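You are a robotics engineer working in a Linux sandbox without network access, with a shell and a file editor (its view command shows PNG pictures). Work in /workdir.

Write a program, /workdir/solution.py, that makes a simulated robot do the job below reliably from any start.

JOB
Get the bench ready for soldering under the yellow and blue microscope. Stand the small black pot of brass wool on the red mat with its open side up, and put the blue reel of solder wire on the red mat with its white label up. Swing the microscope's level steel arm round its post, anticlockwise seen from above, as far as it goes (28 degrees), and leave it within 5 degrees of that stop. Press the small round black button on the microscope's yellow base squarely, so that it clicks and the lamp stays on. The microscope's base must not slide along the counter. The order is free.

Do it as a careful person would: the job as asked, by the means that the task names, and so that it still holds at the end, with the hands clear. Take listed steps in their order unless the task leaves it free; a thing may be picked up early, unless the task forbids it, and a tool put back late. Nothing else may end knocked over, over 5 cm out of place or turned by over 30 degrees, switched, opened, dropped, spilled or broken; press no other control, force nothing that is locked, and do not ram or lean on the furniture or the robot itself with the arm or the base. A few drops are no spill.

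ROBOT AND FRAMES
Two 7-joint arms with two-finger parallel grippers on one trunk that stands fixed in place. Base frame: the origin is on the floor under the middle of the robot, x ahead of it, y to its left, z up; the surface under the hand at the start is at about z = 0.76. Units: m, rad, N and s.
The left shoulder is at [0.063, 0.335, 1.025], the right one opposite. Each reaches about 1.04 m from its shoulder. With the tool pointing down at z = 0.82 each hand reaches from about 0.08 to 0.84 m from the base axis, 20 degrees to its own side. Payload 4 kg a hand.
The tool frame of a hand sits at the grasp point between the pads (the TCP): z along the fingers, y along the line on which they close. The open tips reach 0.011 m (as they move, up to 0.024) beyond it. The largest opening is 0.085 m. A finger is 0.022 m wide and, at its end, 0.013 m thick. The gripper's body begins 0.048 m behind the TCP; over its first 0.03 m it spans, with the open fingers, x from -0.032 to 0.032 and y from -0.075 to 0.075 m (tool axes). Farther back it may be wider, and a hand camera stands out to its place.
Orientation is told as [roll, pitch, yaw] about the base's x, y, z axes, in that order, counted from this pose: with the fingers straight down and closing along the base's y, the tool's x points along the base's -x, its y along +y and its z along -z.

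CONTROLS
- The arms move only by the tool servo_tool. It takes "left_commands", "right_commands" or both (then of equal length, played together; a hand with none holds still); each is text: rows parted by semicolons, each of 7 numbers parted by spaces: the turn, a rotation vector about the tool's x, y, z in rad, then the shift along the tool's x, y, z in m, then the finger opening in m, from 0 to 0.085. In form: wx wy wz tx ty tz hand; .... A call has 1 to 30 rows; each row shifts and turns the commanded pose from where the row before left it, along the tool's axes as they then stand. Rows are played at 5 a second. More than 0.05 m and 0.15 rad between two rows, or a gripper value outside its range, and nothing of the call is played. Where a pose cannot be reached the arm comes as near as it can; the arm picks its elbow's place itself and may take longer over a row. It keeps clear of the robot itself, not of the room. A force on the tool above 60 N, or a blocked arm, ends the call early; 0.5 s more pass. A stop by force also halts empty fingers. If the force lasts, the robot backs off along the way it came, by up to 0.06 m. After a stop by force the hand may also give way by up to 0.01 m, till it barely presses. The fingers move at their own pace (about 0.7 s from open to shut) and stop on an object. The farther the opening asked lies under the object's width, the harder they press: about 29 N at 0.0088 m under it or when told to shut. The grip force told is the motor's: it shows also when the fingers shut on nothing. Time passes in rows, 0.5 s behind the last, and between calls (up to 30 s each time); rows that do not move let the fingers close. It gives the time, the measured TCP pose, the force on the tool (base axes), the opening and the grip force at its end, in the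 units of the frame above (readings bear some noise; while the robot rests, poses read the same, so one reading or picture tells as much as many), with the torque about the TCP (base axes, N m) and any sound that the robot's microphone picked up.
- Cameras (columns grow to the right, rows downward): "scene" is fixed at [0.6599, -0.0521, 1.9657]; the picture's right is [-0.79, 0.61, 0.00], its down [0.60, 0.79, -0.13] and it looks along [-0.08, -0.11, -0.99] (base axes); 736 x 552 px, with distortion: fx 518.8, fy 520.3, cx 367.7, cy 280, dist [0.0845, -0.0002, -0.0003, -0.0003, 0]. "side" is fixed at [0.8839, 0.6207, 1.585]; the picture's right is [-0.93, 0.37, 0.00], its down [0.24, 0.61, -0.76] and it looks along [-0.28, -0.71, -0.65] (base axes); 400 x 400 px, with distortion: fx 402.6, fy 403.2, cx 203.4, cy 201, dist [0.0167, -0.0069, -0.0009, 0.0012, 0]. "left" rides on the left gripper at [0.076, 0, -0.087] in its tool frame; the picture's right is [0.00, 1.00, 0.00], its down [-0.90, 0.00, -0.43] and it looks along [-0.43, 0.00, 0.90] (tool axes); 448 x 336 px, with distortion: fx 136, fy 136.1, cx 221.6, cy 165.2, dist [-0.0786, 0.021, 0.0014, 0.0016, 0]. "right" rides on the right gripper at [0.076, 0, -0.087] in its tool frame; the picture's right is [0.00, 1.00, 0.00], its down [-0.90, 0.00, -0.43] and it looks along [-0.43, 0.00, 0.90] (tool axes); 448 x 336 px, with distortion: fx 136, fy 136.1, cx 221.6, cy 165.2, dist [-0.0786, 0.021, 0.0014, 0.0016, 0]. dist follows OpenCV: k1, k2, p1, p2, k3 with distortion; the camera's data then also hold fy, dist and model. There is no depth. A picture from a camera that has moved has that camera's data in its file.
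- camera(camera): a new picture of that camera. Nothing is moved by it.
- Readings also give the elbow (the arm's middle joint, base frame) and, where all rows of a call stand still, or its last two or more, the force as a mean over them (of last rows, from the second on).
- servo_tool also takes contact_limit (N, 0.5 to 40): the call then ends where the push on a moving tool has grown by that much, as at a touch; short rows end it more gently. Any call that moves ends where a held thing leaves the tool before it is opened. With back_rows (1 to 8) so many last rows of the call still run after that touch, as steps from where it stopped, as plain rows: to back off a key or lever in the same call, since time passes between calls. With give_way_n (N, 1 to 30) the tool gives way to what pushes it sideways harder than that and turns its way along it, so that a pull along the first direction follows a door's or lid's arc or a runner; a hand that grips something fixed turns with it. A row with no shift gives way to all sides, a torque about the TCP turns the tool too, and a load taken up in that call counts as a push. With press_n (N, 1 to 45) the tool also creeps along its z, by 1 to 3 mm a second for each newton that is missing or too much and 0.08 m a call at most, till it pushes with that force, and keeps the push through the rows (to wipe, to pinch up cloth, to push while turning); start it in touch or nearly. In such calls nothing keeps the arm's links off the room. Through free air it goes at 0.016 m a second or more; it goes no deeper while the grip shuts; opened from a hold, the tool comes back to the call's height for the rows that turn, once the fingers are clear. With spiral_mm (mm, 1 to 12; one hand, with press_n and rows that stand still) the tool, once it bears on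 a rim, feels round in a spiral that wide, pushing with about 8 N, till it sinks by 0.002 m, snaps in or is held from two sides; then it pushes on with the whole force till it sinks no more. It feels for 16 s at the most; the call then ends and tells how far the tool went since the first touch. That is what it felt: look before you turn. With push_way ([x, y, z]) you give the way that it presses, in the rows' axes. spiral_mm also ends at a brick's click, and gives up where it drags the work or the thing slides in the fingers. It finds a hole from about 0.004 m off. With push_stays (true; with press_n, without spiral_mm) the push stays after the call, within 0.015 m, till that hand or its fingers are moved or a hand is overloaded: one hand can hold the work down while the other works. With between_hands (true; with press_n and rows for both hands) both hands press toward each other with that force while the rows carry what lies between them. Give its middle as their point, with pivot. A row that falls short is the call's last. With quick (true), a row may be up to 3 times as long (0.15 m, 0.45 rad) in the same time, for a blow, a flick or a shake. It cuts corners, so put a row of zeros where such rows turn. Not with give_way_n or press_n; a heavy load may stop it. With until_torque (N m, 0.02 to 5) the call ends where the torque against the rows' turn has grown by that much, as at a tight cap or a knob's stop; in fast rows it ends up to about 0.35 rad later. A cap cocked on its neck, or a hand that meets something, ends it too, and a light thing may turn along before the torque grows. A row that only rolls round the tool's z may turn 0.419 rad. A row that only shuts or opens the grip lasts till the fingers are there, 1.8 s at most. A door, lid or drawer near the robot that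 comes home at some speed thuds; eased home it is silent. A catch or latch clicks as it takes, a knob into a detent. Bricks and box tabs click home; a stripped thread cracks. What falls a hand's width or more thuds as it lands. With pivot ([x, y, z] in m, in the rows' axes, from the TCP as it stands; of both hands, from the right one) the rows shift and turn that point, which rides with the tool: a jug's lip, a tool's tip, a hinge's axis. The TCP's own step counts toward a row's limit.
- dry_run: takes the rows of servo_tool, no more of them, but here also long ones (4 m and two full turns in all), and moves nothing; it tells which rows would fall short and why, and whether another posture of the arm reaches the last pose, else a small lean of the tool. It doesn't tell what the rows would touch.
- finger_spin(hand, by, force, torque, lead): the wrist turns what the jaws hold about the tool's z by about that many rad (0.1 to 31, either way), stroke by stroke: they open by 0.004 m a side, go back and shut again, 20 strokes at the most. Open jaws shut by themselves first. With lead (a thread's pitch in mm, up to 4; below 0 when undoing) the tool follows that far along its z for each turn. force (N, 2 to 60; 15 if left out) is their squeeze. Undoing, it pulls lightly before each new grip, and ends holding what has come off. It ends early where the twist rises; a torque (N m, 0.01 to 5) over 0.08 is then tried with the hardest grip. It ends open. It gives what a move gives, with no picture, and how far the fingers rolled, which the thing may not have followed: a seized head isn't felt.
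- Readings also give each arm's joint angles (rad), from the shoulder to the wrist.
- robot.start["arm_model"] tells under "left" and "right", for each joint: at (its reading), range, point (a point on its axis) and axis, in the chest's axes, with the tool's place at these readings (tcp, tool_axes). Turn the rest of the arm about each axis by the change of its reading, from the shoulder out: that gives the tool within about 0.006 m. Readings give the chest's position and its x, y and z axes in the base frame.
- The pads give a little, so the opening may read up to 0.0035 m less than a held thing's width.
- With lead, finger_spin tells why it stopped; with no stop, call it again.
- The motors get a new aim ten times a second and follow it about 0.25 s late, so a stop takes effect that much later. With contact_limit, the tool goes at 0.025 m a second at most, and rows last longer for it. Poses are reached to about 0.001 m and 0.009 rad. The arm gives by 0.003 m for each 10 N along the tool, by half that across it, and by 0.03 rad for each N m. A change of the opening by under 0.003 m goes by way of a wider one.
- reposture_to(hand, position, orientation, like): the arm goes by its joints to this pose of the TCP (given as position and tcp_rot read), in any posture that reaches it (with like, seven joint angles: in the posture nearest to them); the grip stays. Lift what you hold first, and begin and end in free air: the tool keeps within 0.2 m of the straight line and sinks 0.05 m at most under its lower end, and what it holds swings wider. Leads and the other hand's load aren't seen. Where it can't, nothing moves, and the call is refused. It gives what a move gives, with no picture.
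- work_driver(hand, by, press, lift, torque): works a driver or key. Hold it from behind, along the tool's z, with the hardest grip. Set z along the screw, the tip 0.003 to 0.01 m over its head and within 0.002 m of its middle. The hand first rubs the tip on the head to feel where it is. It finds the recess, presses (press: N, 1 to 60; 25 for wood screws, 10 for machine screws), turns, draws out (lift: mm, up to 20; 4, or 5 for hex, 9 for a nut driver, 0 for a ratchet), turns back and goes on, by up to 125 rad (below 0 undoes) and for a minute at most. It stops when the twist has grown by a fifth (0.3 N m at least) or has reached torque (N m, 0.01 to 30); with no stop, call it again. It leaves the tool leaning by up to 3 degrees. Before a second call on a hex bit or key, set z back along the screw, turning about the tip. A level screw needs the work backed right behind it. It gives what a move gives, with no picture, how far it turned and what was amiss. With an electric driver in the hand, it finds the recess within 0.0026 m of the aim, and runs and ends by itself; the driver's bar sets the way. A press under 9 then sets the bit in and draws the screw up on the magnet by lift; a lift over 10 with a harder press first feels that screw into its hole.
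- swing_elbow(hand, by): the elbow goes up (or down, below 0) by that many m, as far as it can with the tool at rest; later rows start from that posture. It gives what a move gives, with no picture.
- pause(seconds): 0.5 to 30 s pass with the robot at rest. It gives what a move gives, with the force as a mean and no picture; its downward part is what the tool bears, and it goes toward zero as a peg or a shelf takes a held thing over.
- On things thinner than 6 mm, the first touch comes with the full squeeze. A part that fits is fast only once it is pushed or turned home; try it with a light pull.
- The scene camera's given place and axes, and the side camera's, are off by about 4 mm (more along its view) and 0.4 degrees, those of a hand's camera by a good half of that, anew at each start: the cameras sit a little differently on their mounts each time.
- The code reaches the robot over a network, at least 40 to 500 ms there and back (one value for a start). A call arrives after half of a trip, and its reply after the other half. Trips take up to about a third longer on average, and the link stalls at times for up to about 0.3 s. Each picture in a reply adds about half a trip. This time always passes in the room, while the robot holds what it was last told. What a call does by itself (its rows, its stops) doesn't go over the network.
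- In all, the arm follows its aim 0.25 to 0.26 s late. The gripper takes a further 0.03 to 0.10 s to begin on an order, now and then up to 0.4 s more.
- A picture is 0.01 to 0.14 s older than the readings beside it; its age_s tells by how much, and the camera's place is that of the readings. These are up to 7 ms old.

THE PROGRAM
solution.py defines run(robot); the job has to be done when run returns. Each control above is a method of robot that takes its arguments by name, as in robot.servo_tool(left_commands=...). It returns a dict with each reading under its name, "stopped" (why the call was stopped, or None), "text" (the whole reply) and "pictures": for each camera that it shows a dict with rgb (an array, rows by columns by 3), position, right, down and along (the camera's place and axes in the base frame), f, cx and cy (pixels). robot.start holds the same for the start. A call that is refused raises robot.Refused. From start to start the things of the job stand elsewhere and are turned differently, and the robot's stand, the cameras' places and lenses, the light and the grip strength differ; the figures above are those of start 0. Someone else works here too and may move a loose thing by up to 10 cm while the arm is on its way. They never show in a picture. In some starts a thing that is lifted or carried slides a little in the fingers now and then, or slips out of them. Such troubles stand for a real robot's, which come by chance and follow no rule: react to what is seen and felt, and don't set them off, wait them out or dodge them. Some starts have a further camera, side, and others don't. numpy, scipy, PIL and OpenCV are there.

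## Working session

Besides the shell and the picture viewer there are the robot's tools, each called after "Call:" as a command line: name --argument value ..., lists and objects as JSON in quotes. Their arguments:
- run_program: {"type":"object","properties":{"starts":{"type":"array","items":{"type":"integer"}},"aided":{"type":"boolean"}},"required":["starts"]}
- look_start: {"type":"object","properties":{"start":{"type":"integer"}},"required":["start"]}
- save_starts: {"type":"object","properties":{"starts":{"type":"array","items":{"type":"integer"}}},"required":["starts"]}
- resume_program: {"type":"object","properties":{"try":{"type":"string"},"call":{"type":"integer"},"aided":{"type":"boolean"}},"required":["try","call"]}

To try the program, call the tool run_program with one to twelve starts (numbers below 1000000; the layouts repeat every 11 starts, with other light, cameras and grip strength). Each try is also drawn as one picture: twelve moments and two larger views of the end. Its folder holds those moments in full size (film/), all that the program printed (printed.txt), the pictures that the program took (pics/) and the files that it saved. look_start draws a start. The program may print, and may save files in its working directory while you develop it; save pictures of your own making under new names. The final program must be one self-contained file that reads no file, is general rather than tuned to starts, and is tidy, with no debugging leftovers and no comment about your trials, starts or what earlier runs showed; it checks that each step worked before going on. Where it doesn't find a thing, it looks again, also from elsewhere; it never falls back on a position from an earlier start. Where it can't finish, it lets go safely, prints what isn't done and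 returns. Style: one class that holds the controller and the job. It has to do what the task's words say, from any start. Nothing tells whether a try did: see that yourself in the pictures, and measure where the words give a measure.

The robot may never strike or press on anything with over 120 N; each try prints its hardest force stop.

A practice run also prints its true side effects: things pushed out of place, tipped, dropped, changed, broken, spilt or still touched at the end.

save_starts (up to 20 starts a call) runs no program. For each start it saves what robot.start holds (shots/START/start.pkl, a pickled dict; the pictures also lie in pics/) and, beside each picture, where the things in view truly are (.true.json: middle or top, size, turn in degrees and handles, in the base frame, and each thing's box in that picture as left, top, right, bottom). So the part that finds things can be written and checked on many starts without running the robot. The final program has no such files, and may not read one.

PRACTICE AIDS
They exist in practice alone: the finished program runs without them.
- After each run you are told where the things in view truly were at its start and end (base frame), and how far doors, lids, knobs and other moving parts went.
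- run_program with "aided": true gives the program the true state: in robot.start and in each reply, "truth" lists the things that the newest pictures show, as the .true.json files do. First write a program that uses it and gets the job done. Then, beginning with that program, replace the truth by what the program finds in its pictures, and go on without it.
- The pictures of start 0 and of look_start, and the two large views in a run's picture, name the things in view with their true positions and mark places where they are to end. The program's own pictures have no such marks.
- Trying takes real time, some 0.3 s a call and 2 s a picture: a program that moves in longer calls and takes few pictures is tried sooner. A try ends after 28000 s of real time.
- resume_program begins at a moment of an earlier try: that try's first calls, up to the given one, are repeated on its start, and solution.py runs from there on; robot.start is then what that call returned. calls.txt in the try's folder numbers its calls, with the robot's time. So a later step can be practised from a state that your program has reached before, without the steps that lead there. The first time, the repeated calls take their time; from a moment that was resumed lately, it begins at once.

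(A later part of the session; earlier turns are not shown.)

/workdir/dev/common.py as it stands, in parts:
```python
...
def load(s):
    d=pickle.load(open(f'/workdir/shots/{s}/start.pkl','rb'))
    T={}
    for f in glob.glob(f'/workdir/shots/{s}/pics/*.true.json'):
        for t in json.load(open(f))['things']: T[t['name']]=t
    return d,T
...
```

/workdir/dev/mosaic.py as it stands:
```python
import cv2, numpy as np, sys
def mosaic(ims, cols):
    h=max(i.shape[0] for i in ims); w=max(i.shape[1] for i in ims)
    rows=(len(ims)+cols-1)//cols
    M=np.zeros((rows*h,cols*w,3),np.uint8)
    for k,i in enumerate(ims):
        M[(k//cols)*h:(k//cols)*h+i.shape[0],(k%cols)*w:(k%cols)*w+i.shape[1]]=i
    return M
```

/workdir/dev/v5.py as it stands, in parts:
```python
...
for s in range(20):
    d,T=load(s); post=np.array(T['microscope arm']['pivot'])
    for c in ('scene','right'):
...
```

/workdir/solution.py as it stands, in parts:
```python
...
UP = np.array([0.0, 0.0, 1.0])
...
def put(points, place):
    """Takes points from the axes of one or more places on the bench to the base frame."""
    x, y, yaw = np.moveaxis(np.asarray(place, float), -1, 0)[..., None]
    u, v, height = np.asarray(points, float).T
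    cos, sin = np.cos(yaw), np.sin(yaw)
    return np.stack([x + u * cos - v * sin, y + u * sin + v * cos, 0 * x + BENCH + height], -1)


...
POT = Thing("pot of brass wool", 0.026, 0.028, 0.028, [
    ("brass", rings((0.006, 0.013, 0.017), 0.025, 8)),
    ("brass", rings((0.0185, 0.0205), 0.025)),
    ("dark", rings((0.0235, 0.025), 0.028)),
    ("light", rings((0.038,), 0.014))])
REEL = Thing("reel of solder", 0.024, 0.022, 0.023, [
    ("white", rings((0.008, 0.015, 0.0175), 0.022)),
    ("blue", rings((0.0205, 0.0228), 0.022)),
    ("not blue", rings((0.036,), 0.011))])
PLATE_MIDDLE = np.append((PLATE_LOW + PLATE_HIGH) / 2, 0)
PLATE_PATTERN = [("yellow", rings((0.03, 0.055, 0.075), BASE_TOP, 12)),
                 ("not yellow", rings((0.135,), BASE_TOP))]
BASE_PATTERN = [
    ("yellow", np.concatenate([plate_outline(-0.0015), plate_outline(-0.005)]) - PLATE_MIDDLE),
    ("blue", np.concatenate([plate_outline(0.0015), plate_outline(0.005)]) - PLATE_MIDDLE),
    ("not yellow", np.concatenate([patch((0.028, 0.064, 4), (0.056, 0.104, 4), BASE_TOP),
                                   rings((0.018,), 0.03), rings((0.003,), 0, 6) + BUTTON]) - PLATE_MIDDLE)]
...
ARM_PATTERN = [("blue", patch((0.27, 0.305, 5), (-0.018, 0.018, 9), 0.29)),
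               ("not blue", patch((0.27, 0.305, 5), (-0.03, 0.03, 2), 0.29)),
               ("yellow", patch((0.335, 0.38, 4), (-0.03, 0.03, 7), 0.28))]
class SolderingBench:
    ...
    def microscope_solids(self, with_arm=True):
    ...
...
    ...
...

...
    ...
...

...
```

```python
        share = np.linspace(0, 1, 9)[:, None]
        upper_arm, forearm = elbow + share[:6] * (shoulder - elbow), elbow + share * (wrist - elbow)
        links = np.concatenate([upper_arm, forearm], 1)
        spheres = HAND_SPHERES[:, :3] @ tool[:, :3, :3].transpose(0, 2, 1) + tool[:, None, :3, 3]
        radii = HAND_SPHERES[:, 3]
        gaps = [gap(spheres, solids + self.trunk_solids()) - radii,
                gap(links, solids + self.trunk_solids()[:1]) - LINK_RADIUS,
                np.linalg.norm(spheres[:, None] - upper_arm[:, :, None], axis=3).min(1) - radii - LINK_RADIUS,
                links[..., 2] - LINK_RADIUS - (BENCH + 0.05)]
        if not hand_low:
            gaps.append(spheres[..., 2] - radii - (BENCH + 0.15))
        return np.concatenate(gaps, 1).min(1)

    def rehearse(self, hand, postures, path, solids):
        """Rates how well the arm follows the path from each posture: below 0 it can't do so safely."""
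        trace, able = [], np.ones(len(postures), bool)
        for pose in subdivide(path, 0.02):
            postures, reached = self.reach(hand, postures, pose, 3)
            able &= reached
            trace.append(postures)
        trace = np.array(trace)
        room = self.clearance(hand, trace.reshape(-1, 7), solids, hand_low=True).reshape(len(trace), -1).min(0)
        low, high = self.arms[hand]["range"]
        slack = np.minimum(trace - low, high - trace).min((0, 2))
        elbow = self.chain(hand, trace.reshape(-1, 7))[1][:, 3, 2].reshape(len(trace), -1).min(0)
        rating = 100 * np.minimum(room, 0.035) + 3 * np.minimum(slack, 0.35) + 4 * (elbow - BENCH)
        return np.where(able & (room > 0.008) & (slack > 0.1), rating, -1)

    def joint_route(self, hand, goal):
        """Postures that lead to the goal through free air: straight, or by the best of many detours."""
        start, solids = self.joints(hand)[0], self.microscope_solids()
        detours = (start + goal) / 2 + self.random.normal(0, 1, (240, 7)) * np.linspace(0, 0.9, 240)[:, None]
        low, high = self.arms[hand]["range"]
        detours = np.clip(detours, low + 0.15, high - 0.15)
        ends = self.clearance(hand, np.array([start, goal]), solids)
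        share = np.linspace(0, 1, 25)[:, None]
        for batch in np.split(detours, [1, 40, 120]):
            trace = np.concatenate([end + share * (batch[:, None] - end) for end in (start, goal)], 1)
            room = self.clearance(hand, trace.reshape(-1, 7), solids).reshape(len(batch), -1).min(1)
            for detour in batch[room > min(0.05, ends.min() - 0.003)][:1]:
                return [detour, goal]
        return None

    # ------------------------------------------------------------------ moving

    def follow(self, hand, path, step=0.03, turn=0.1, **options):
        """Moves the tool from its present aim through the poses. Tells why it stopped early, if it did."""
        poses = subdivide([self.aim[hand], *path], step, turn)
        moves = np.linalg.inv(poses[:-1]) @ poses[1:]
        rows = np.column_stack([Rotation.from_matrix(moves[:, :3, :3]).as_rotvec(), moves[:, :3, 3],
                                np.full(len(moves), self.opening[hand])])
        self.parked.discard(hand)
        for first in range(0, len(rows), 30):
            text = "; ".join(" ".join(f"{value:.5f}" for value in row) for row in rows[first:first + 30])
            self.reading = self.robot.servo_tool(**{hand + "_commands": text}, **options)
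            self.aim[hand] = poses[min(first + 30, len(rows))]
            if self.reading["stopped"]:
                self.aim[hand] = self.tcp(hand)
                return self.reading["stopped"]
        return None

    def move(self, hand, path, step=0.03, **options):
        stopped = self.follow(hand, path, step, **options)
        if stopped:
            raise RuntimeError(f"the {hand} hand was stopped: {stopped}")

    def set_fingers(self, hand, opening):
        self.opening[hand] = opening
        self.follow(hand, [self.aim[hand]] * 2)

    def get_ready(self, hand, paths, with_arm=True):
        """Brings the arm to the start of the path that suits it best, in a posture that lasts through it.

        Gives the index of that path, or None if the arm can follow none of them.
        """
        now, (low, high) = self.joints(hand), self.arms[hand]["range"]
        options = []
        for index, path in enumerate(paths):
            seeds = np.concatenate([now, self.random.uniform(0.8 * low, 0.8 * high, (159, 7))])
            postures, reached = self.reach(hand, seeds, path[0], 40)
            postures = postures[reached]
            if len(postures):
                postures = postures[self.clearance(hand, postures, self.microscope_solids()) > 0.03]
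            if len(postures):
                rating = self.rehearse(hand, postures, path, self.microscope_solids(with_arm))
                worth = rating - 0.1 * np.abs(postures - now).sum(1)
                options += [(worth[i], index, postures[i]) for i in np.flatnonzero(rating >= 0)]
        for _, index, posture in sorted(options, key=lambda option: -option[0])[:8]:
            route = self.joint_route(hand, posture)
            if route is not None and self.repose(hand, route):
                self.move(hand, paths[index][:1])
                return index
        return None

    def repose(self, hand, route):
        """Goes by the joints, in steps short enough for the robot to keep to the rehearsed way."""
        self.parked.discard(hand)
        for goal in route:
            start = self.joints(hand)[0]
            count = int(np.ceil(np.abs(goal - start).max() / 0.7 - 0.02))
            for posture in np.linspace(start, goal, count + 1)[1:]:
                pose = self.chain(hand, posture[None])[0][0]
                angles = Rotation.from_matrix(pose[:3, :3] @ TOOL_DOWN).as_euler("xyz")
                try:
                    self.reading = self.robot.reposture_to(
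                        hand=hand, position=pose[:3, 3].tolist(), orientation=angles.tolist(), like=posture.tolist())
                except self.robot.Refused:
                    return False
                self.aim[hand] = pose
                if self.reading["stopped"]:
                    self.aim[hand] = self.tcp(hand)
                    raise RuntimeError(f"the {hand} arm was stopped: {self.reading['stopped']}")
        return True

    def any_hand_ready(self, paths, purpose, with_arm=True):
        for hand in HANDS:
            self.park(but=hand)
            index = self.get_ready(hand, paths, with_arm)
            if index is not None:
                return hand, paths[index]
        raise RuntimeError(f"neither arm can safely reach {purpose}")

    def park(self, but=None):
        """Takes the arms out to their sides, clear of the work and of the cameras' view."""
        for hand in HANDS:
            if hand != but and hand not in self.parked:
                side = np.sign(self.arms[hand]["point"][1][1])
                point = np.array([0.33, 0.6 * side, BENCH + 0.45])
                paths = [[tool_pose(point, azimuth * DEGREE, 85 * DEGREE)] for azimuth in (-120, -60, 0, 60, 120, 180)]
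                if self.get_ready(hand, paths) is None:
                    raise RuntimeError(f"the {hand} arm has no free way aside")
                self.parked.add(hand)

    # ------------------------------------------------------------------ seeing

    def look(self, camera):
        if camera in HANDS:
            self.reading = self.robot.pause(seconds=0.5)
        return self.read_picture(camera, self.robot.camera(camera=camera)["pictures"][camera])

    def read_picture(self, camera, picture):
        """Adds to a picture how well each pixel fits each shade, with the bench top taken as white."""
        view = {key: np.array(picture[key], float) for key in ("position", "right", "down", "along", "cx", "cy")}
        view.update(camera=camera, fx=picture["f"], fy=picture.get("fy", picture["f"]),
                    dist=picture.get("dist", (0, 0, 0, 0, 0)),
                    solids=[] if self.base is None else self.microscope_solids())
        if camera == "scene":
            view["position"] += self.scene_shift
        rgb = np.asarray(picture["rgb"], np.float32)
        palest = rgb.min(2)
        rgb = rgb / np.median(rgb[palest >= np.percentile(palest, 85)], axis=0)
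        red, green, blue = np.moveaxis(rgb, 2, 0)
        top, bottom = rgb.max(2), rgb.min(2)
        warm = (np.minimum(red, green) - blue) / (top + 0.1) * (red > green)
        shades = {
            "yellow": ramp(warm, 0.05, 0.45) * ramp(top, 0.3, 0.5),
            "brass": ramp(warm, 0.06, 0.26) * ramp(top, 1.1, 0.8),
            "blue": ramp((blue - red) / (top + 0.1), 0.08, 0.35),
            "red": ramp((red - np.maximum(green, blue)) / (top + 0.1), 0.15, 0.4),
            "dark": ramp(top, 0.6, 0.3) * ramp(warm, 0.35, 0.1),
            "light": ramp(top, 0.2, 0.5) * ramp(warm, 0.3, 0.15),
            "white": ramp(bottom, 0.3, 0.7) * ramp(top - bottom, 0.35, 0.1),
            "bare": ramp(bottom, 0.65, 0.8) * ramp(top - bottom, 0.12, 0.06),
            "brightness": rgb.sum(2)}
        view["shades"] = {**shades, "not yellow": 1 - shades["yellow"], "not blue": 1 - shades["blue"]}
        return view

    @staticmethod
    def project(view, points):
        offset = points - view["position"]
        depth = np.maximum(offset @ view["along"], 1e-6)
        x, y = (np.clip(offset @ view[axis] / depth, -3, 3) for axis in ("right", "down"))
        k1, k2, p1, p2, k3 = view["dist"]
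        r2 = x * x + y * y
        scale = 1 + r2 * (k1 + r2 * (k2 + r2 * k3))
        column = view["cx"] + view["fx"] * (x * scale + 2 * p1 * x * y + p2 * (r2 + 2 * x * x))
        row = view["cy"] + view["fy"] * (y * scale + 2 * p2 * x * y + p1 * (r2 + 2 * y * y))
        return np.where(r2 < 9, row, -9), column

    def sample(self, view, shade, points):
        return ndimage.map_coordinates(view["shades"][shade], self.project(view, points), order=1)

    def visible(self, view, points):
        """Which points lie in the picture, behind neither the fingers nor the microscope."""
        seen = self.sample(view, "brightness", points) > 0
        if view["camera"] in HANDS:
            seen &= self.project(view, points)[0] < view["cy"] + 0.08 * view["fy"]
        if view["solids"]:
            rays = view["position"] - points[seen]
            length, run = np.linalg.norm(rays, axis=1), np.zeros(len(rays))
            for _ in range(14):
                room = gap(points[seen] + rays * (run / length)[:, None], view["solids"])
                run = np.minimum(run + np.maximum(room - 0.004, 0), length)
            seen[seen] = room > 0.008
        return seen

    def match(self, view, pattern, places, stands):
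        level = self.support(places[:, :2])[:, None, None] * UP if stands else 0
        score = np.ones(len(places))
        for shade, points in pattern:
            score *= self.sample(view, shade, put(points, places) + level).mean(1)
        return score

    def fit(self, view, pattern, guess, span, turn=0.0, stands=False):
        """The place within span and turn of the guess where the pattern fits best, and its score.

        A thing that stands is sought at the height of what lies under it.
        """
        place = np.array(guess, float)
        for span, step, turn, turn_step in ((span, 0.004, turn, 3 * DEGREE),
                                            (min(span, 0.005), 0.001, min(turn, 3 * DEGREE), 0.4 * DEGREE)):
            shifts = step * np.arange(-int(span / step), int(span / step) + 1)
            turns = turn_step * np.arange(-int(turn / turn_step), int(turn / turn_step) + 1)
            places = place + lattice(shifts, shifts, turns).reshape(-1, 3)
            score = self.match(view, pattern, places, stands)
            place = places[score.argmax()]
        weight = np.maximum(score - 0.95 * score.max(), 1e-12)
        return weight @ places / weight.sum(), score.max()

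    def map_value(self, chart, points):
        cells = np.moveaxis((points[..., :2] - MAP_CORNER) / MAP_CELL, -1, 0)
        return ndimage.map_coordinates(np.asarray(chart, float), cells, order=1)

    def chart(self, views, shade, height):
        """A map of where the bench shows this shade; the first view that sees a point decides."""
        known, chart = np.zeros(MAP_SHAPE, bool), np.zeros(MAP_SHAPE)
        for view in views:
            points = self.map_points[~known] + height * UP
            seen = self.visible(view, points)
            chart[~known] = seen * self.sample(view, shade, points)
            known[~known] = seen
        return chart

    def on_base(self, points, margin=0.0):
        offset = points[..., :2] - self.base[:2]
        local = np.stack([offset @ heading(self.base[2] + turn)[:2] for turn in (0, np.pi / 2)], -1)
        return ((local > BASE_LOW - margin) & (local < BASE_HIGH + margin)).all(-1)

    def support(self, points):
        """The height over the bench of what lies under these points."""
        return np.where(self.on_base(points), BASE_TOP, MAT_TOP * self.map_value(self.mat, points))

    def overviews(self):
        """Ever more pictures of the bench: from the fixed cameras, then from the hands."""
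        self.park()
        for camera in ("scene", "side"):
            if camera in self.robot.start["pictures"]:
                yield self.look(camera)
        for x, y in ((0.35, -0.2), (0.35, 0.2), (0.35, -0.45), (0.55, 0.0)):
            pose = tool_pose(np.array([x, y, BENCH + 0.46]), 0.0, 85 * DEGREE)
            yield self.look(self.any_hand_ready([[pose]], "a place to look from")[0])

    def find_base(self, view, guess=None):
        """The place of the microscope's base, or None."""
        if guess is None:
            places = self.map_points[::4, ::4].reshape(-1, 3) * (1, 1, 0)
            middle, turn = places[self.match(view, PLATE_PATTERN, places, False).argmax()], np.pi
        else:
            middle, turn = (*put([PLATE_MIDDLE], guess)[0, :2], guess[2]), 6 * DEGREE
        middle, score = self.fit(view, BASE_PATTERN, middle, 0.032, turn)
        return np.append(put([-PLATE_MIDDLE], middle)[0, :2], middle[2]) if score > 0.2 else None

    def find_arm_angle(self, view, base):
        place, score = self.fit(view, ARM_PATTERN, base, 0.0, np.pi)
        return place[2] if score > 0.15 else None

    def find_thing(self, view, thing, near=None):
        """Where the thing stands the right way up in this view, or None. The place is noted."""
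        if near is None:
            points = self.map_points.reshape(-1, 3)
            places = points[self.sample(view, thing.pattern[0][0], points + thing.height * UP) > 0.2] * (1, 1, 0)
            score = self.match(view, thing.pattern, places, True)
            places, score = places[score > 0.05], score[score > 0.05]
            score *= self.visible(view, put([thing.height * UP], places)[:, 0])
            if not score.any():
                return None
            place, score = self.fit(view, thing.pattern, places[score.argmax()], 0.006, stands=True)
        else:
            place, score = self.fit(view, thing.pattern, (*near[:2], 0), 0.12, stands=True)
        if score < 0.25:
            return None
        self.places[thing.name] = place[:2]
        return place[:2]

    # ------------------------------------------------------------------ the microscope

    def locate_microscope(self):
        for view in self.overviews():
            rough = self.find_base(view)
            angle = None if rough is None else self.find_arm_angle(view, rough)
            if angle is not None:
                break
        else:
            raise RuntimeError("the microscope was not found")
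        self.base, self.arm_angle = rough, angle
        for offset in ((-0.13, 0.1, 0.25), (-0.1, 0.16, 0.3), (-0.16, 0.02, 0.3)):
            pose = tool_pose(put([offset], rough)[0], rough[2], 65 * DEGREE)
            close_view = self.look(self.any_hand_ready([[pose]], "a view of the microscope")[0])
            exact = self.find_base(close_view, rough)
            if exact is not None:
                break
        else:
            raise RuntimeError("the microscope's base was not seen from close by")
        self.base = exact
        self.surveys.append(close_view)
        if view["camera"] == "scene":
            self.scene_shift = (put([PLATE_MIDDLE], exact) - put([PLATE_MIDDLE], rough))[0]
        print("microscope", np.round(rough, 4), np.round(exact, 4), np.degrees(angle))

    def light_gain(self, before, after):
        """How much brighter the bench under the microscope's head has become, or None if it is hidden."""
        gains = []
        for radii in (np.linspace(0.01, 0.075, 8), np.linspace(0.16, 0.26, 8)):
            points = put(rings(radii, MAT_TOP, 32) + (HEAD_REACH, 0, 0), (*self.base[:2], self.arm_angle))
            points = points[self.visible(before, points) & self.visible(after, points)]
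            if len(points) < 8:
                return None
            gains.append(np.median(self.sample(after, "brightness", points) / self.sample(before, "brightness", points)))
        return gains[0] / gains[1]

    def press_button(self):
        """One press from straight above with shut fingers. Tells whether it clicked."""
        aside = put([BUTTON + (-0.1, 0.05, 0.05)], self.base)[0]
        button = put([BUTTON], self.base)[0]
        points = (aside + 0.2 * UP, aside, button + 0.05 * UP, button + 0.02 * UP)
        paths = [[tool_pose(point, self.base[2] + azimuth * DEGREE, np.pi / 2) for point in points]
                 for azimuth in (60, 100, 140, 180)]
        hand, path = self.any_hand_ready(paths, "the button")
        try:
            self.opening[hand] = 0.06
            self.move(hand, path[1:2])
            self.move(hand, path[2:3], 0.015)
            place, score = self.fit(self.look(hand), BUTTON_PATTERN, (*button[:2], 0), 0.016)
            print("button", np.round(place, 4), score)
            if score < 0.4:
                raise RuntimeError("the button was not seen under the hand")
            self.set_fingers(hand, 0.0)
            above, below = path[2].copy(), path[2].copy()
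            above[:3, 3], below[:3, 3] = (*place[:2], button[2] + 0.034), (*place[:2], button[2] + 0.014)
            self.move(hand, [above], 0.005)
            self.follow(hand, [below], 0.0007, contact_limit=4)
            print("pressed", self.reading["text"][-300:], self.reading[hand + "_position"], self.reading[hand + "_wrist_force"])
            clicked = "click" in str(self.reading.get("heard"))
            self.follow(hand, [above], 0.005)
            return clicked or "click" in str(self.reading.get("heard"))
        finally:
            self.follow(hand, path[2::-1], 0.02)
            self.set_fingers(hand, WIDE_OPEN)

    def switch_lamp_on(self):
        self.park()
        before = self.look("scene")
        for _ in range(4):
            clicked = self.press_button()
            self.park()
            after = self.look("scene")
            gain = self.light_gain(before, after)
            print("lamp", clicked, gain)
            if clicked if gain is None else gain > (1.04 if clicked else 1.15):
                return
            before = after
        raise RuntimeError("the lamp does not come on")

    def measure_arm_angle(self):
        for view in self.overviews():
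            angle = self.find_arm_angle(view, self.base)
            if angle is not None:
                self.arm_angle = angle
                return angle
        raise RuntimeError("the microscope's arm was not found")

    def push_arm(self, stop):
        """Pushes the arm round with a finger, the last part slowly, till the stop is felt. Tells where that was."""
        def astride(angle, radius=0.175, rise=0.002):
            return tool_pose(put([(radius, 0, ROD_HEIGHT + rise)], (*self.base[:2], angle))[0], angle, 50 * DEGREE)

        opening, start = 0.056, self.arm_angle
        lag = (opening / 2 - ROD_RADIUS) / 0.175
        near = max(start, stop + lag - 3.4 * DEGREE)
        arc = [astride(angle) for angle in np.linspace(start, near, 16)]
        path = [astride(start, 0.12, 0.13), astride(start, 0.155, 0.05), *arc, astride(stop, 0.12, 0.13)]
        hand, _ = self.any_hand_ready([path], "the microscope's arm", with_arm=False)
        felt = None
        try:
            self.opening[hand] = opening
            self.move(hand, path[1:2], 0.015)
            self.move(hand, arc[:1], 0.004, contact_limit=4)
            stopped = self.follow(hand, arc[1:], 0.003, contact_limit=6)
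            for angle in near + 6.8 * DEGREE * np.arange(1, 3):
                stopped = stopped or self.follow(hand, [astride(angle)], 0.0007, contact_limit=3)
            offset = self.tcp(hand)[:2, 3] - self.base[:2]
            felt = start + (np.arctan2(offset[1], offset[0]) - lag - start + np.pi) % (2 * np.pi) - np.pi
            print("swing", stopped, np.degrees([start, stop, felt]), self.reading[hand + "_wrist_force"])
            self.arm_angle = felt
            self.follow(hand, [astride(felt)], 0.002)
        finally:
            self.follow(hand, [astride(self.arm_angle, 0.155, 0.05), astride(self.arm_angle, 0.12, 0.13)], 0.015)
            self.set_fingers(hand, WIDE_OPEN)
        self.surveys.insert(0, self.look(hand))
        return felt if stopped else None

    def swing_arm(self):
        stop = self.measure_arm_angle() + TRAVEL
        for _ in range(3):
            felt = self.push_arm(stop)
            seen = self.measure_arm_angle()
            print("arm angle", np.degrees(seen))
            if felt is not None and abs(seen - stop) < 3.5 * DEGREE:
                return
        raise RuntimeError(f"it stands {(stop - seen) / DEGREE:.0f} degrees from its stop")

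    # ------------------------------------------------------------------ planning a carry

    def disc(self, place, radius):
        return np.linalg.norm(self.map_points[..., :2] - place, axis=2) < radius

    def survey_mat(self, view):
        """Notes the mat's outline and gives a map of its bare red parts."""
        red = self.chart(self.surveys[:1] + [view] + self.surveys[1:], "red", MAT_TOP)
        near_head = self.disc(put([(HEAD_REACH, 0, 0)], (*self.base[:2], self.arm_angle))[0, :2], 0.3)
        solid = ndimage.binary_opening((red > 0.5) & near_head, iterations=2)
        labels, count = ndimage.label(ndimage.binary_dilation(solid, iterations=4))
        if not count:
            raise RuntimeError("the red mat was not found")
        largest = solid & (labels == 1 + np.argmax(ndimage.sum(solid, labels, range(1, count + 1))))
        outline = cv2.boxPoints(cv2.minAreaRect(np.argwhere(largest)[:, ::-1].astype(np.float32)))
        self.mat = cv2.fillConvexPoly(np.zeros(MAP_SHAPE, np.uint8), outline.round().astype(np.int32), 1) > 0
        return red * self.mat

    def on_mat(self, thing):
        place = self.places.get(thing.name)
        return place is not None and self.mat[self.disc(place, thing.radius - 0.006)].all()

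    def free_spots(self, thing, red):
        """Bare places on the mat, best first, that leave room on the robot's side for what is still to come."""
        other = REEL if thing is POT else POT
        if self.on_mat(other):
            red = red * ~self.disc(self.places[other.name], other.radius + 0.004)
        fine = 3
        cells = np.argwhere(self.mat)
        low, high = cells.min(0) - 2, cells.max(0) + 2
        points = MAP_CORNER + MAP_CELL * lattice(*(np.arange(low[i], high[i], 1 / fine) for i in (0, 1)))
        room = (ndimage.distance_transform_edt(self.map_value(red, points) > 0.5) - 0.5) * MAP_CELL / fine
        points, room = points[room > 0.018], room[room > 0.018]
        slack, distance = np.minimum(room - thing.radius, 0.009), np.linalg.norm(points, axis=1)
        if not self.on_mat(other):
            apart = np.linalg.norm(points[:, None] - points[::3], axis=2) - thing.radius - other.radius - 0.004
            shared = np.minimum(apart, (room - other.radius)[::3]) - 0.02 * (distance[::3] > distance[:, None])
            slack = np.minimum(slack, shared.max(1, initial=-1)) + 0.2 * slack
        spots = []
        for index in np.argsort(0.03 * distance - slack):
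            if room[index] > thing.radius - 0.002 and all(np.linalg.norm(points[index] - spot) > 0.02 for spot in spots):
                spots.append(points[index])
        return spots[:4]

    def survey_clutter(self, thing, view):
        """Maps of all that lies on the bench besides the thing, and of that part of it which may be tall."""
        bare = self.chart([view] + self.surveys, "bare", 0.0) > 0.5
        bare = ndimage.binary_opening(bare, iterations=1)
        front_edge = ndimage.median_filter(bare.argmax(0), 75)
        clutter = ~bare & (np.arange(MAP_SHAPE[0])[:, None] > front_edge + 1) & ~self.mat
        clutter &= ~self.disc(self.places[thing.name], thing.radius + 0.022)
        for other in (POT, REEL):
            if other is not thing and other.name in self.places:
                clutter |= self.disc(self.places[other.name], other.radius + 0.004)
        tall = ndimage.binary_opening(clutter & ~self.on_base(self.map_points, 0.01), iterations=3)
        return [ndimage.gaussian_filter(chart.astype(float), 0.01 / MAP_CELL) for chart in (clutter, tall)]

    def rate_places(self, hand, places, height, clutter, tall):
        """For the level hand at each place: its cost per metre, that of going down, and whether the air above is free."""
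        poses = level_pose(places, height)
        spheres = HAND_SPHERES[:, :3] @ poses[:, :3, :3].transpose(0, 2, 1) + poses[:, None, :3, 3]
        shoulder, wrist = self.arms[hand]["point"][1], spheres[:, -1]
        span = np.linalg.norm(wrist - shoulder, axis=1, keepdims=True)
        line = (wrist - shoulder) / span
        normal = (UP - line * line[:, 2:]) / np.sqrt(1 - line[:, 2:] ** 2)
        along = (UPPER_ARM ** 2 - FOREARM ** 2 + span ** 2) / (2 * span)
        elbow = shoulder + along * line + np.sqrt(UPPER_ARM ** 2 - along ** 2) * normal
        forearm = wrist[:, None] + np.array([0.15, 0.3, 0.5])[:, None] * (elbow - wrist)[:, None]
        microscope = self.microscope_solids()
        room = np.minimum((gap(spheres, microscope + self.trunk_solids()) - HAND_SPHERES[:, 3]).min(1),
                          gap(forearm, microscope).min(1) - LINK_RADIUS)
        bend = np.einsum("ij,ij->i", (wrist - elbow) / FOREARM, poses[:, :3, 2])
        spheres[..., 2] = BENCH + ROD_HEIGHT
        free_above = (gap(spheres, microscope) - HAND_SPHERES[:, 3]).min(1) > 0.04
        front = put(patch((-0.12, 0.02, 5), (-0.075, 0.075, 5), 0), places)
        back = put(patch((-0.33, -0.155, 6), (-0.05, 0.05, 4), 0), places)
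        cost = (1 + 40 * ramp(room, 0.07, 0.0) ** 3 + 4 * ramp(span[:, 0], 0.36, 0.29) + 4 * ramp(span[:, 0], 0.67, 0.72)
                + 4 * ramp(bend, 0.2, -0.2) + 3 * self.map_value(clutter, put(rings((0.02,), 0, 6), places)).mean(1)
                + 2 * self.map_value(tall, front).sum(1) + 4 * self.map_value(tall, back).sum(1))
        descent = 0.1 * cost + self.map_value(clutter, front).sum(1) + 0.5 * ~free_above
        return np.where((room > 0.01) & (bend > -0.25), cost, np.inf), descent, free_above

    def plan_carry(self, hand, thing, spot, clutter, tall):
        """The cheapest ways for this hand: each as places that lead in to the thing, and places on to the spot."""
        at, cell, height = self.places[thing.name], 0.0125, thing.grip_height + LIFT
        low, high = np.minimum(at, spot) - (0.25, 0.25), np.maximum(at, spot) + (0.1, 0.25)
        axes = [spot[i] + cell * np.arange(round((low[i] - spot[i]) / cell), (high[i] - spot[i]) / cell) for i in (0, 1)]
        grid = lattice(*axes, np.arange(-150, 151, 5) * DEGREE)
        to_wrist = level_pose(grid, height) @ (0, 0, -WRIST_TO_TCP, 1) - np.append(self.arms[hand]["point"][1], 1)
        usable = (np.linalg.norm(to_wrist[..., :2], axis=3) > 0.285) & (np.linalg.norm(to_wrist, axis=3) < 0.72)
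        usable[0] = usable[:, 0] = usable[:, :, 0] = False
        places = grid[usable]
        ratings = [self.rate_places(hand, part, height, clutter, tall) for part in np.array_split(places, 20)]
        cost, descent, free_above = map(np.concatenate, zip(*ratings))
        node = np.full(usable.shape, -1)
        node[usable] = np.where(np.isfinite(cost), np.arange(len(places)), -1)
        edges = []
        for offset in list(itertools.product((-1, 0, 1), repeat=3))[:13]:
            neighbour = np.roll(node, offset, (0, 1, 2))
            first, second = (side[(node >= 0) & (neighbour >= 0)] for side in (node, neighbour))
            length = np.linalg.norm(np.multiply(offset, (cell, cell, 0.018)))
            edges.append((length * (cost[first] + cost[second]) / 2, first, second))
        weight, first, second = map(np.concatenate, zip(*edges))
        graph = coo_matrix((weight, (first, second)), (len(places),) * 2).tocsr()

        def nodes_at(point):
            return np.flatnonzero(np.abs(places[:, :2] - point).max(1) <= cell / 2)

        def trace(index, previous):
            route = [index]
            while previous[route[-1]] >= 0:
                route.append(previous[route[-1]])
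            route = ndimage.gaussian_filter1d(np.pad(places[route], ((3, 3), (0, 0)), "edge"), 1.5, axis=0, mode="nearest")
            return self.start_at(route, at)

        to_air, toward_air, _ = dijkstra(graph, False, np.flatnonzero(free_above & np.isfinite(cost)), True, min_only=True)
        goals, starts = nodes_at(spot), nodes_at(at)
        if not np.isfinite(to_air[goals]).any():
            return []
        to_goal, toward_goal = dijkstra(graph, False, goals[np.argmin((to_air + descent)[goals])], True)
        total = (to_goal + to_air + descent)[starts]
        best = np.argsort(total)[:12:2]
        return [(total[i], trace(starts[i], toward_air)[::-1], trace(starts[i], toward_goal))
                for i in best if total[i] < total[best[0]] + 1]

    @staticmethod
    def start_at(route, point):
        """The route with its beginning eased over to this point."""
        share = ramp(np.arange(len(route)), 10, 0)[:, None]
        return route + share * np.append(point - route[0, :2], 0)

    def get_ready_to_carry(self, thing, view):
        spots = self.free_spots(thing, self.survey_mat(view))
        clutter, tall = self.survey_clutter(thing, view)
        height = thing.grip_height + LIFT
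        for spot, hand in itertools.product(spots, HANDS):
            plans = self.plan_carry(hand, thing, spot, clutter, tall)
            print("plans", thing.name, hand, np.round(self.places[thing.name], 4), np.round(spot - self.base[:2], 4),
                  [(round(c, 2), round(r[0, 2] / DEGREE), round(r[-1, 2] / DEGREE), len(w)) for c, w, r in plans])
            for _, way_in, route in plans:
                path = [level_pose(way_in[0], ENTRY_HEIGHT), *level_pose(way_in, height),
                        level_pose(route[0], thing.grip_height), *level_pose(route, height),
                        level_pose(route[-1], thing.grip_height)]
                self.park(but=hand)
                if self.get_ready(hand, [path]) is not None:
                    return hand, way_in, route
        raise RuntimeError("neither arm has a safe way to a bare place on the mat")

    # ------------------------------------------------------------------ the pot and the reel

    def glide(self, hand, route, height):
        """Moves the level hand along the route, feeling its way where the microscope is near."""
        poses = level_pose(route, height)
        spheres = HAND_SPHERES[:, :3] @ poses[:, :3, :3].transpose(0, 2, 1) + poses[:, None, :3, 3]
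        tight = (gap(spheres, self.microscope_solids()) - HAND_SPHERES[:, 3]).min(1) < 0.035
        tight = ndimage.binary_closing(np.pad(tight, 8, "edge"), iterations=4)[8:-8]
        for part in np.split(np.arange(len(poses)), np.flatnonzero(np.diff(tight)) + 1):
            options = {"step": 0.005, "contact_limit": 7} if tight[part[0]] else {"step": 0.02, "turn": 0.07}
            stopped = self.follow(hand, poses[part], **options)
            if stopped:
                return stopped
        return None

    def holds(self, hand, thing):
        width = self.reading[hand + "_gripper_width"]
        return abs(width - 2 * thing.radius + 0.0015) < 0.0045 and self.reading[hand + "_finger_force"] > 5

    def pick_up(self, hand, thing, route):
        """Grips and lifts the thing at the route's beginning. Gives the route as corrected, or None."""
        planned, height = route[0, :2], thing.grip_height + LIFT
        for _ in range(6):
            at = self.find_thing(self.look(hand), thing, route[0])
            print("  seen", thing.name, at, route[0])
            if at is None or np.linalg.norm(at - planned) > 0.03:
                return None
            centred = np.linalg.norm(at - route[0, :2]) < 0.008
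            route = self.start_at(route, at)
            self.move(hand, [level_pose(route[0], height)], 0.01)
            if not centred:
                continue
            low = level_pose(route[0], thing.grip_height + self.support(at[None])[0])
            if not self.follow(hand, [low], 0.003, contact_limit=4):
                again = self.find_thing(self.look(hand), thing, at)
                print("  low", again)
                if again is not None and np.linalg.norm(again - at) < 0.005:
                    self.set_fingers(hand, 2 * thing.radius - 0.014)
                    print("  grip", self.reading[hand + "_gripper_width"], self.reading[hand + "_finger_force"])
                    if self.holds(hand, thing) and not self.follow(hand, [level_pose(route[0], height)], 0.005):
                        print("  lifted", self.reading[hand + "_gripper_width"], self.reading[hand + "_finger_force"])
                        if self.holds(hand, thing):
                            return route
                    self.set_fingers(hand, WIDE_OPEN)
            print("  no grip", self.reading["stopped"])
            self.move(hand, [level_pose(route[0], height)], 0.008)
        return None

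    def set_down(self, hand, thing):
        """Lowers what the hand holds till it stands, lets go and rises again."""
        above, below = self.aim[hand], self.aim[hand].copy()
        below[2, 3] = BENCH + thing.grip_height + self.support(above[None, :2, 3])[0] - 0.004
        stopped = self.follow(hand, [below], 0.0012, contact_limit=3)
        print("  down", stopped, self.reading[hand + "_position"], self.reading[hand + "_wrist_force"])
        self.look(hand)
        self.set_fingers(hand, 2 * thing.radius + 0.014)
        self.follow(hand, [above], 0.006)

    def carry(self, thing, view):
        """One go at taking the thing to the mat. However it goes, the hand comes back empty by the same way."""
        hand, way_in, route = self.get_ready_to_carry(thing, view)
        height, entry = thing.grip_height + LIFT, way_in[0]
        way_back = way_in[::-1]
        try:
            self.opening[hand] = WIDE_OPEN
            self.move(hand, [level_pose(entry, height + 0.04)], 0.025)
            stopped = self.follow(hand, [level_pose(entry, height)], 0.005, contact_limit=5) or self.glide(hand, way_in, height)
            route = None if stopped else self.pick_up(hand, thing, route)
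            if route is None:
                return
            way_back = np.concatenate([route[::-1], way_back])
            self.look(hand)
            stopped = self.glide(hand, route, height)
            print("  carried", stopped, self.reading[hand + "_gripper_width"], self.reading[hand + "_position"])
            self.look(hand)
            if self.holds(hand, thing) and not stopped:
                self.set_down(hand, thing)
        finally:
            self.come_back(hand, thing, way_back)

    def come_back(self, hand, thing, way):
        """Backs out along the way and rises. A thing still held is put back where it was taken from."""
        height, loaded = thing.grip_height + LIFT, self.holds(hand, thing)
        self.places.pop(thing.name, None)
        nearest = np.abs(level_pose(way, height) - self.aim[hand]).sum((1, 2)).argmin()
        if not loaded:
            self.set_fingers(hand, WIDE_OPEN)
            print("  left at", self.find_thing(self.look(hand), thing, way[nearest]))
        if self.glide(hand, way[nearest:], height):
            raise RuntimeError(f"the {hand} hand is caught on its way back")
        if loaded:
            self.set_down(hand, thing)
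        self.follow(hand, [level_pose(way[-1], ENTRY_HEIGHT)], 0.025)
        self.set_fingers(hand, WIDE_OPEN)

    def seek(self, thing):
        """Looks for the thing from one camera after another. Gives the first picture."""
        views = []
        for view in self.overviews():
            views.append(view)
            self.survey_mat(views[0])
            self.find_thing(view, REEL if thing is POT else POT)
            if self.find_thing(view, thing) is not None or thing.name in self.places:
                return views[0]
        raise RuntimeError("it was not found standing the right way up")

    def put_on_mat(self, thing):
        for _ in range(6):
            view = self.seek(thing)
            if self.on_mat(thing):
                return
            self.carry(thing, view)
        self.seek(thing)
        if not self.on_mat(thing):
            raise RuntimeError("it could not be carried there")

    # ------------------------------------------------------------------ the job

    def run(self):
        steps = [("switching the lamp on", self.switch_lamp_on),
                 ("swinging the microscope's arm", self.swing_arm),
                 ("putting the pot on the mat", lambda: self.put_on_mat(POT)),
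                 ("putting the reel on the mat", lambda: self.put_on_mat(REEL))]
        try:
            self.locate_microscope()
        except (RuntimeError, self.robot.Refused) as trouble:
            print(f"Nothing is done: {trouble}.")
            return
        for name, step in steps:
            try:
                step()
                print(f"Done: {name}.")
            except (RuntimeError, self.robot.Refused) as trouble:
                print(f"NOT done: {name}: {trouble}.")


def run(robot):
    SolderingBench(robot).run()
```

```text
Existing file was successfully overwritten at /workdir/solution.py
```

```bash
cd /workdir/dev; cat > fake.py <<'E'
import sys, time; sys.path.insert(0,'/workdir')
from common import *
import solution as S
from solution import *
class Fake:
    class Refused(Exception): pass
    def __init__(s,d): s.start=d
def make(s):
    d,T=load(s); b=SolderingBench(Fake(d)); return b,d,T
def truth_xy(T):
    r=T['solder reel']; y=np.radians(r['yaw'])
    return {'pot of brass wool':np.array(T['brass wool pot']['centre'][:2]),'reel of solder':np.array(r['centre'][:2])+0.013*np.array([np.cos(y),np.sin(y)])}
E
cat > t1.py <<'E'
from fake import *
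for s in range(20):
    b,d,T=make(s); post=np.array(T['microscope arm']['pivot']); X=truth_xy(T)
    out=[]
    for cam in ('scene','right','left','side'):
        if cam not in d['pictures']: continue
        b.base=None
        t=time.time()
        v=b.read_picture(cam,d['pictures'][cam])
        places=b.map_points[::4,::4].reshape(-1,3)*(1,1,0)
        mid=places[b.match(v,PLATE_PATTERN,places,False).argmax()]
        m,sc=b.fit(v,BASE_PATTERN,mid,0.032,np.pi)
        alt=max(b.fit(v,BASE_PATTERN,m+(0,0,k*np.pi/2),0.012,0.1)[1] for k in (1,2,3))
        base=np.append(put([-PLATE_MIDDLE],m)[0,:2],m[2])
        a,sa=b.fit(v,ARM_PATTERN,base,0,np.pi)
        o=f'{s:2d} {cam:5s} base err {np.round((base[:2]-post[:2])*1000)} yaw {np.degrees(base[2]):.1f} sc {sc:.2f}/{alt:.2f} arm {np.degrees(a[2]):.1f} {sa:.2f}'
        b.base=np.append(post[:2],0); b.arm_angle=np.radians(38.2); v['solids']=b.microscope_solids()
        for th in (POT,REEL):
            pts=b.map_points.reshape(-1,3)
            pl=pts[b.sample(v,th.pattern[0][0],pts+th.height*UP)>0.2]*(1,1,0)
            score=b.match(v,th.pattern,pl,True)
            far=np.linalg.norm(pl[:,:2]-X[th.name],axis=1)>0.035
            vis=b.visible(v,put([th.height*UP],pl)[:,0])
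            p,sc=b.fit(v,th.pattern,(*X[th.name],0),0.03,stands=True)
            k=(score*far*vis).argmax()
            o+=f' | {np.round((p[:2]-X[th.name])*1000)} {sc:.2f} other {score[far].max():.2f} {(score*far*vis)[k]:.2f} {np.round(pl[k,:2]-post[:2],2)}'
        print(o)
E
time python t1.py > t1.out; grep scene t1.out; grep -v scene t1.out | head -24
```

```text
 0 scene base err [ 6. -3.] yaw 0.0 sc 0.31/0.15 arm 37.4 0.71 | [ 7. -3.] 0.64 other 0.20 0.20 [ 0.38 -0.09] | [ 6. -4.] 0.80 other 0.41 0.27 [0.31 0.49]
 1 scene base err [-2.  9.] yaw -0.1 sc 0.41/0.14 arm 36.5 0.66 | [-3.  9.] 0.58 other 0.19 0.19 [ 0.37 -0.08] | [-5.  9.] 0.86 other 0.30 0.25 [0.31 0.5 ]
 2 scene base err [ 6. 10.] yaw -0.0 sc 0.52/0.22 arm 38.4 0.79 | [ 8. 10.] 0.71 other 0.20 0.20 [ 0.37 -0.09] | [6. 8.] 0.89 other 0.40 0.32 [0.35 0.49]
 3 scene base err [-9.  8.] yaw 0.1 sc 0.33/0.11 arm 37.0 0.66 | [-8.  6.] 0.64 other 0.19 0.19 [ 0.36 -0.08] | [-9.  7.] 0.71 other 0.29 0.25 [0.16 0.42]
 4 scene base err [  1. -15.] yaw -0.1 sc 0.33/0.13 arm 37.7 0.72 | [  1. -13.] 0.66 other 0.20 0.20 [ 0.37 -0.1 ] | [  3. -14.] 0.84 other 0.42 0.27 [0.31 0.47]
 5 scene base err [ -2. -16.] yaw 0.4 sc 0.44/0.11 arm 38.2 0.84 | [ -1. -16.] 0.70 other 0.19 0.19 [ 0.37 -0.14] | [ -2. -16.] 0.89 other 0.29 0.28 [0.35 0.46]
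 6 scene base err [-1. 12.] yaw 0.0 sc 0.33/0.08 arm 38.6 0.48 | [ 2. 10.] 0.72 other 0.18 0.18 [ 0.36 -0.06] | [ 2. 10.] 0.88 other 0.36 0.29 [0.3 0.5]
 7 scene base err [-3. -3.] yaw 0.5 sc 0.40/0.12 arm 39.4 0.76 | [-5. -6.] 0.77 other 0.19 0.19 [ 0.38 -0.07] | [-4. -5.] 0.90 other 0.33 0.25 [0.3  0.49]
 8 scene base err [5. 1.] yaw -0.1 sc 0.45/0.18 arm 37.9 0.82 | [6. 2.] 0.72 other 0.18 0.18 [ 0.37 -0.1 ] | [5. 1.] 0.88 other 0.42 0.29 [0.36 0.48]
 9 scene base err [ 3. -2.] yaw -0.2 sc 0.44/0.17 arm 37.9 0.80 | [ 5. -1.] 0.73 other 0.16 0.16 [0.37 0.1 ] | [ 5. -3.] 0.85 other 0.43 0.30 [0.35 0.47]
10 scene base err [-6. -7.] yaw -0.0 sc 0.38/0.16 arm 37.9 0.83 | [-6. -7.] 0.71 other 0.15 0.15 [0.46 0.32] | [-8. -7.] 0.83 other 0.41 0.41 [-0.03 -0.02]
11 scene base err [4. 5.] yaw 0.4 sc 0.44/0.12 arm 37.9 0.80 | [5. 3.] 0.73 other 0.16 0.16 [0.45 0.18] | [5. 3.] 0.85 other 0.36 0.36 [-0.03  0.  ]
12 scene base err [-6.  7.] yaw 0.4 sc 0.42/0.11 arm 38.0 0.65 | [-6.  6.] 0.45 other 0.17 0.17 [0.37 0.07] | [-8.  6.] 0.91 other 0.29 0.26 [0.3 0.5]
13 scene base err [-7. -2.] yaw -0.1 sc 0.49/0.27 arm 38.7 0.79 | [-6. -0.] 0.71 other 0.19 0.19 [ 0.35 -0.11] | [-4. -4.] 0.88 other 0.36 0.31 [0.34 0.47]
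14 scene base err [4. 3.] yaw -0.2 sc 0.35/0.06 arm 38.7 0.43 | [7. 5.] 0.72 other 0.21 0.21 [ 0.37 -0.05] | [5. 4.] 0.89 other 0.35 0.26 [0.31 0.49]
15 scene base err [  7. -11.] yaw -0.1 sc 0.42/0.12 arm 38.2 0.88 | [  9. -11.] 0.68 other 0.17 0.17 [0.38 0.13] | [  9. -13.] 0.84 other 0.29 0.29 [0.36 0.46]
16 scene base err [-3.  9.] yaw 0.5 sc 0.35/0.14 arm 38.3 0.69 | [-2. 10.] 0.68 other 0.19 0.19 [ 0.37 -0.06] | [-3.  9.] 0.86 other 0.33 0.24 [0.17 0.41]
17 scene base err [-0.  5.] yaw 0.4 sc 0.38/0.19 arm 38.3 0.68 | [-0.  5.] 0.75 other 0.20 0.20 [ 0.37 -0.07] | [-1.  4.] 0.82 other 0.33 0.24 [0.17 0.42]
18 scene base err [6. 9.] yaw -0.0 sc 0.39/0.11 arm 38.5 0.48 | [ 8. 10.] 0.80 other 0.19 0.19 [ 0.37 -0.05] | [6. 9.] 0.86 other 0.36 0.30 [0.31 0.5 ]
19 scene base err [-12.   0.] yaw 0.3 sc 0.35/0.11 arm 37.2 0.86 | [-16.  -0.] 0.75 other 0.20 0.20 [ 0.36 -0.11] | [-17.   2.] 0.86 other 0.36 0.31 [-0.05 -0.01]
 0 right base err [-7.  0.] yaw -0.0 sc 0.07/0.03 arm -134.2 0.01 | [-3. -1.] 0.48 other 0.13 0.11 [-0.19 -0.62] | [-3. -1.] 0.55 other 0.20 0.20 [-0.03 -0.63]
 0 left  base err [-3.  4.] yaw 0.1 sc 0.05/0.02 arm 83.4 0.01 | [0. 4.] 0.34 other 0.11 0.11 [ 0.05 -0.24] | [3. 2.] 0.48 other 0.19 0.19 [-0.01 -0.36]
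 0 side  base err [ 6. -1.] yaw 1.0 sc 0.29/0.06 arm 38.6 0.43 | [ 6. -0.] 0.44 other 0.20 0.20 [0.29 0.46] | [ 4. -3.] 0.51 other 0.25 0.25 [0.18 0.41]
 1 right base err [-13.  -5.] yaw -0.0 sc 0.02/0.01 arm -173.4 0.00 | [-9. -6.] 0.24 other 0.13 0.10 [-0.05 -0.03] | [-6. -5.] 0.23 other 0.16 0.13 [-0.05 -0.29]
 1 left  base err [-6.  2.] yaw -0.0 sc 0.14/0.05 arm 97.0 0.00 | [-3.  0.] 0.53 other 0.16 0.11 [ 0.04 -0.24] | [-2. -1.] 0.62 other 0.26 0.20 [ 0.   -0.47]
 1 side  base err [7. 1.] yaw 1.3 sc 0.17/0.07 arm 38.7 0.59 | [6. 1.] 0.41 other 0.21 0.21 [0.42 0.46] | [ 6. -0.] 0.36 other 0.26 0.26 [0.07 0.51]
 2 right base err [-9.  3.] yaw -0.3 sc 0.07/0.03 arm -134.1 0.01 | [-2.  5.] 0.47 other 0.14 0.13 [-0.04 -0.03] | [-1. -2.] 0.49 other 0.19 0.19 [-0.04 -0.62]
 2 left  base err [-9.  3.] yaw 0.5 sc 0.04/0.02 arm 97.3 0.02 | [-3. -0.] 0.39 other 0.14 0.14 [-0.04 -0.01] | [-4. -3.] 0.32 other 0.19 0.16 [-0.04 -0.39]
 2 side  base err [-3. -6.] yaw 0.8 sc 0.21/0.07 arm 39.3 0.52 | [-5. -7.] 0.55 other 0.22 0.22 [ 0.37 -0.05] | [-5. -7.] 0.63 other 0.29 0.25 [0.17 0.4 ]
 3 right base err [-11.  -1.] yaw 0.2 sc 0.05/0.02 arm -175.9 0.00 | [-4. -4.] 0.37 other 0.13 0.10 [-0.19 -0.63] | [-5. -2.] 0.26 other 0.18 0.13 [-0.06 -0.63]
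 3 left  base err [-1. 95.] yaw -91.3 sc 0.04/0.06 arm -163.3 0.00 | [-1.  3.] 0.51 other 0.17 0.11 [-0.42 -0.29] | [-2.  2.] 0.48 other 0.20 0.16 [-0.2   0.08]
 3 side  base err [ 2. -3.] yaw 0.8 sc 0.24/0.06 arm 38.6 0.41 | [ 0. -2.] 0.50 other 0.21 0.21 [ 0.38 -0.04] | [-0. -4.] 0.45 other 0.25 0.25 [0.17 0.32]
 4 right base err [-10.   2.] yaw -0.1 sc 0.03/0.01 arm 161.7 0.00 | [-4.  2.] 0.34 other 0.15 0.12 [-0.2  -0.62] | [-5. -3.] 0.24 other 0.16 0.14 [-0.05 -0.63]
 4 left  base err [ 9. 90.] yaw -99.9 sc 0.04/0.06 arm -157.3 0.00 | [-1.  0.] 0.43 other 0.17 0.11 [-0.19 -0.43] | [-2. -1.] 0.38 other 0.20 0.18 [-0.06 -0.44]
 4 side  base err [ 5. -1.] yaw 0.7 sc 0.32/0.07 arm 38.9 0.40 | [ 6. -1.] 0.50 other 0.20 0.19 [0.38 0.15] | [ 4. -3.] 0.76 other 0.25 0.25 [0.31 0.5 ]
 5 right base err [-9. -1.] yaw -0.3 sc 0.09/0.03 arm -132.8 0.02 | [-0.  0.] 0.57 other 0.13 0.11 [-0.04 -0.03] | [-2. -4.] 0.51 other 0.20 0.20 [-0.07  0.04]
 5 left  base err [-10.   4.] yaw 0.1 sc 0.07/0.04 arm 96.3 0.02 | [-3.  0.] 0.44 other 0.13 0.11 [-0.18 -0.4 ] | [-5. -2.] 0.60 other 0.27 0.27 [-0.05 -0.4 ]
 5 side  base err [ 6. -3.] yaw 0.6 sc 0.34/0.06 arm 38.0 0.54 | [ 6. -2.] 0.54 other 0.17 0.17 [0.41 0.15] | [ 5. -4.] 0.50 other 0.29 0.22 [0.32 0.48]
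 6 right base err [-8. -2.] yaw -0.2 sc 0.06/0.03 arm 176.8 0.00 | [-1. -3.] 0.35 other 0.12 0.10 [-0.21 -0.56] | [-3. -2.] 0.37 other 0.17 0.16 [-0.07  0.04]
 6 left  base err [-2.  6.] yaw 0.7 sc 0.17/0.04 arm 88.3 0.01 | [5. 2.] 0.59 other 0.15 0.11 [ 0.05 -0.23] | [4. 2.] 0.66 other 0.25 0.22 [-0.01  0.15]
 6 side  base err [-3. -0.] yaw 0.4 sc 0.38/0.07 arm 37.4 0.60 | [-5.  0.] 0.40 other 0.21 0.21 [0.38 0.14] | [-6. -0.] 0.60 other 0.27 0.23 [0.17 0.22]
 7 right base err [-8.  0.] yaw -0.4 sc 0.08/0.03 arm 178.6 0.00 | [ 2. -1.] 0.41 other 0.15 0.11 [-0.2  -0.63] | [-1. -0.] 0.49 other 0.21 0.21 [-0.05 -0.64]
 7 left  base err [-13.  -2.] yaw -1.4 sc 0.08/0.08 arm 106.9 0.00 | [-5. -0.] 0.65 other 0.18 0.15 [-0.05 -0.02] | [-6. -2.] 0.54 other 0.22 0.19 [-0.06 -0.47]
 7 side  base err [ 0. 12.] yaw 0.3 sc 0.19/0.05 arm 36.8 0.39 | [ 2. 12.] 0.32 other 0.18 0.18 [0.28 0.47] | [ 1. 11.] 0.32 other 0.27 0.27 [0.31 0.51]
real	5m10.223s
user	4m14.368s
sys	0m55.730s
```

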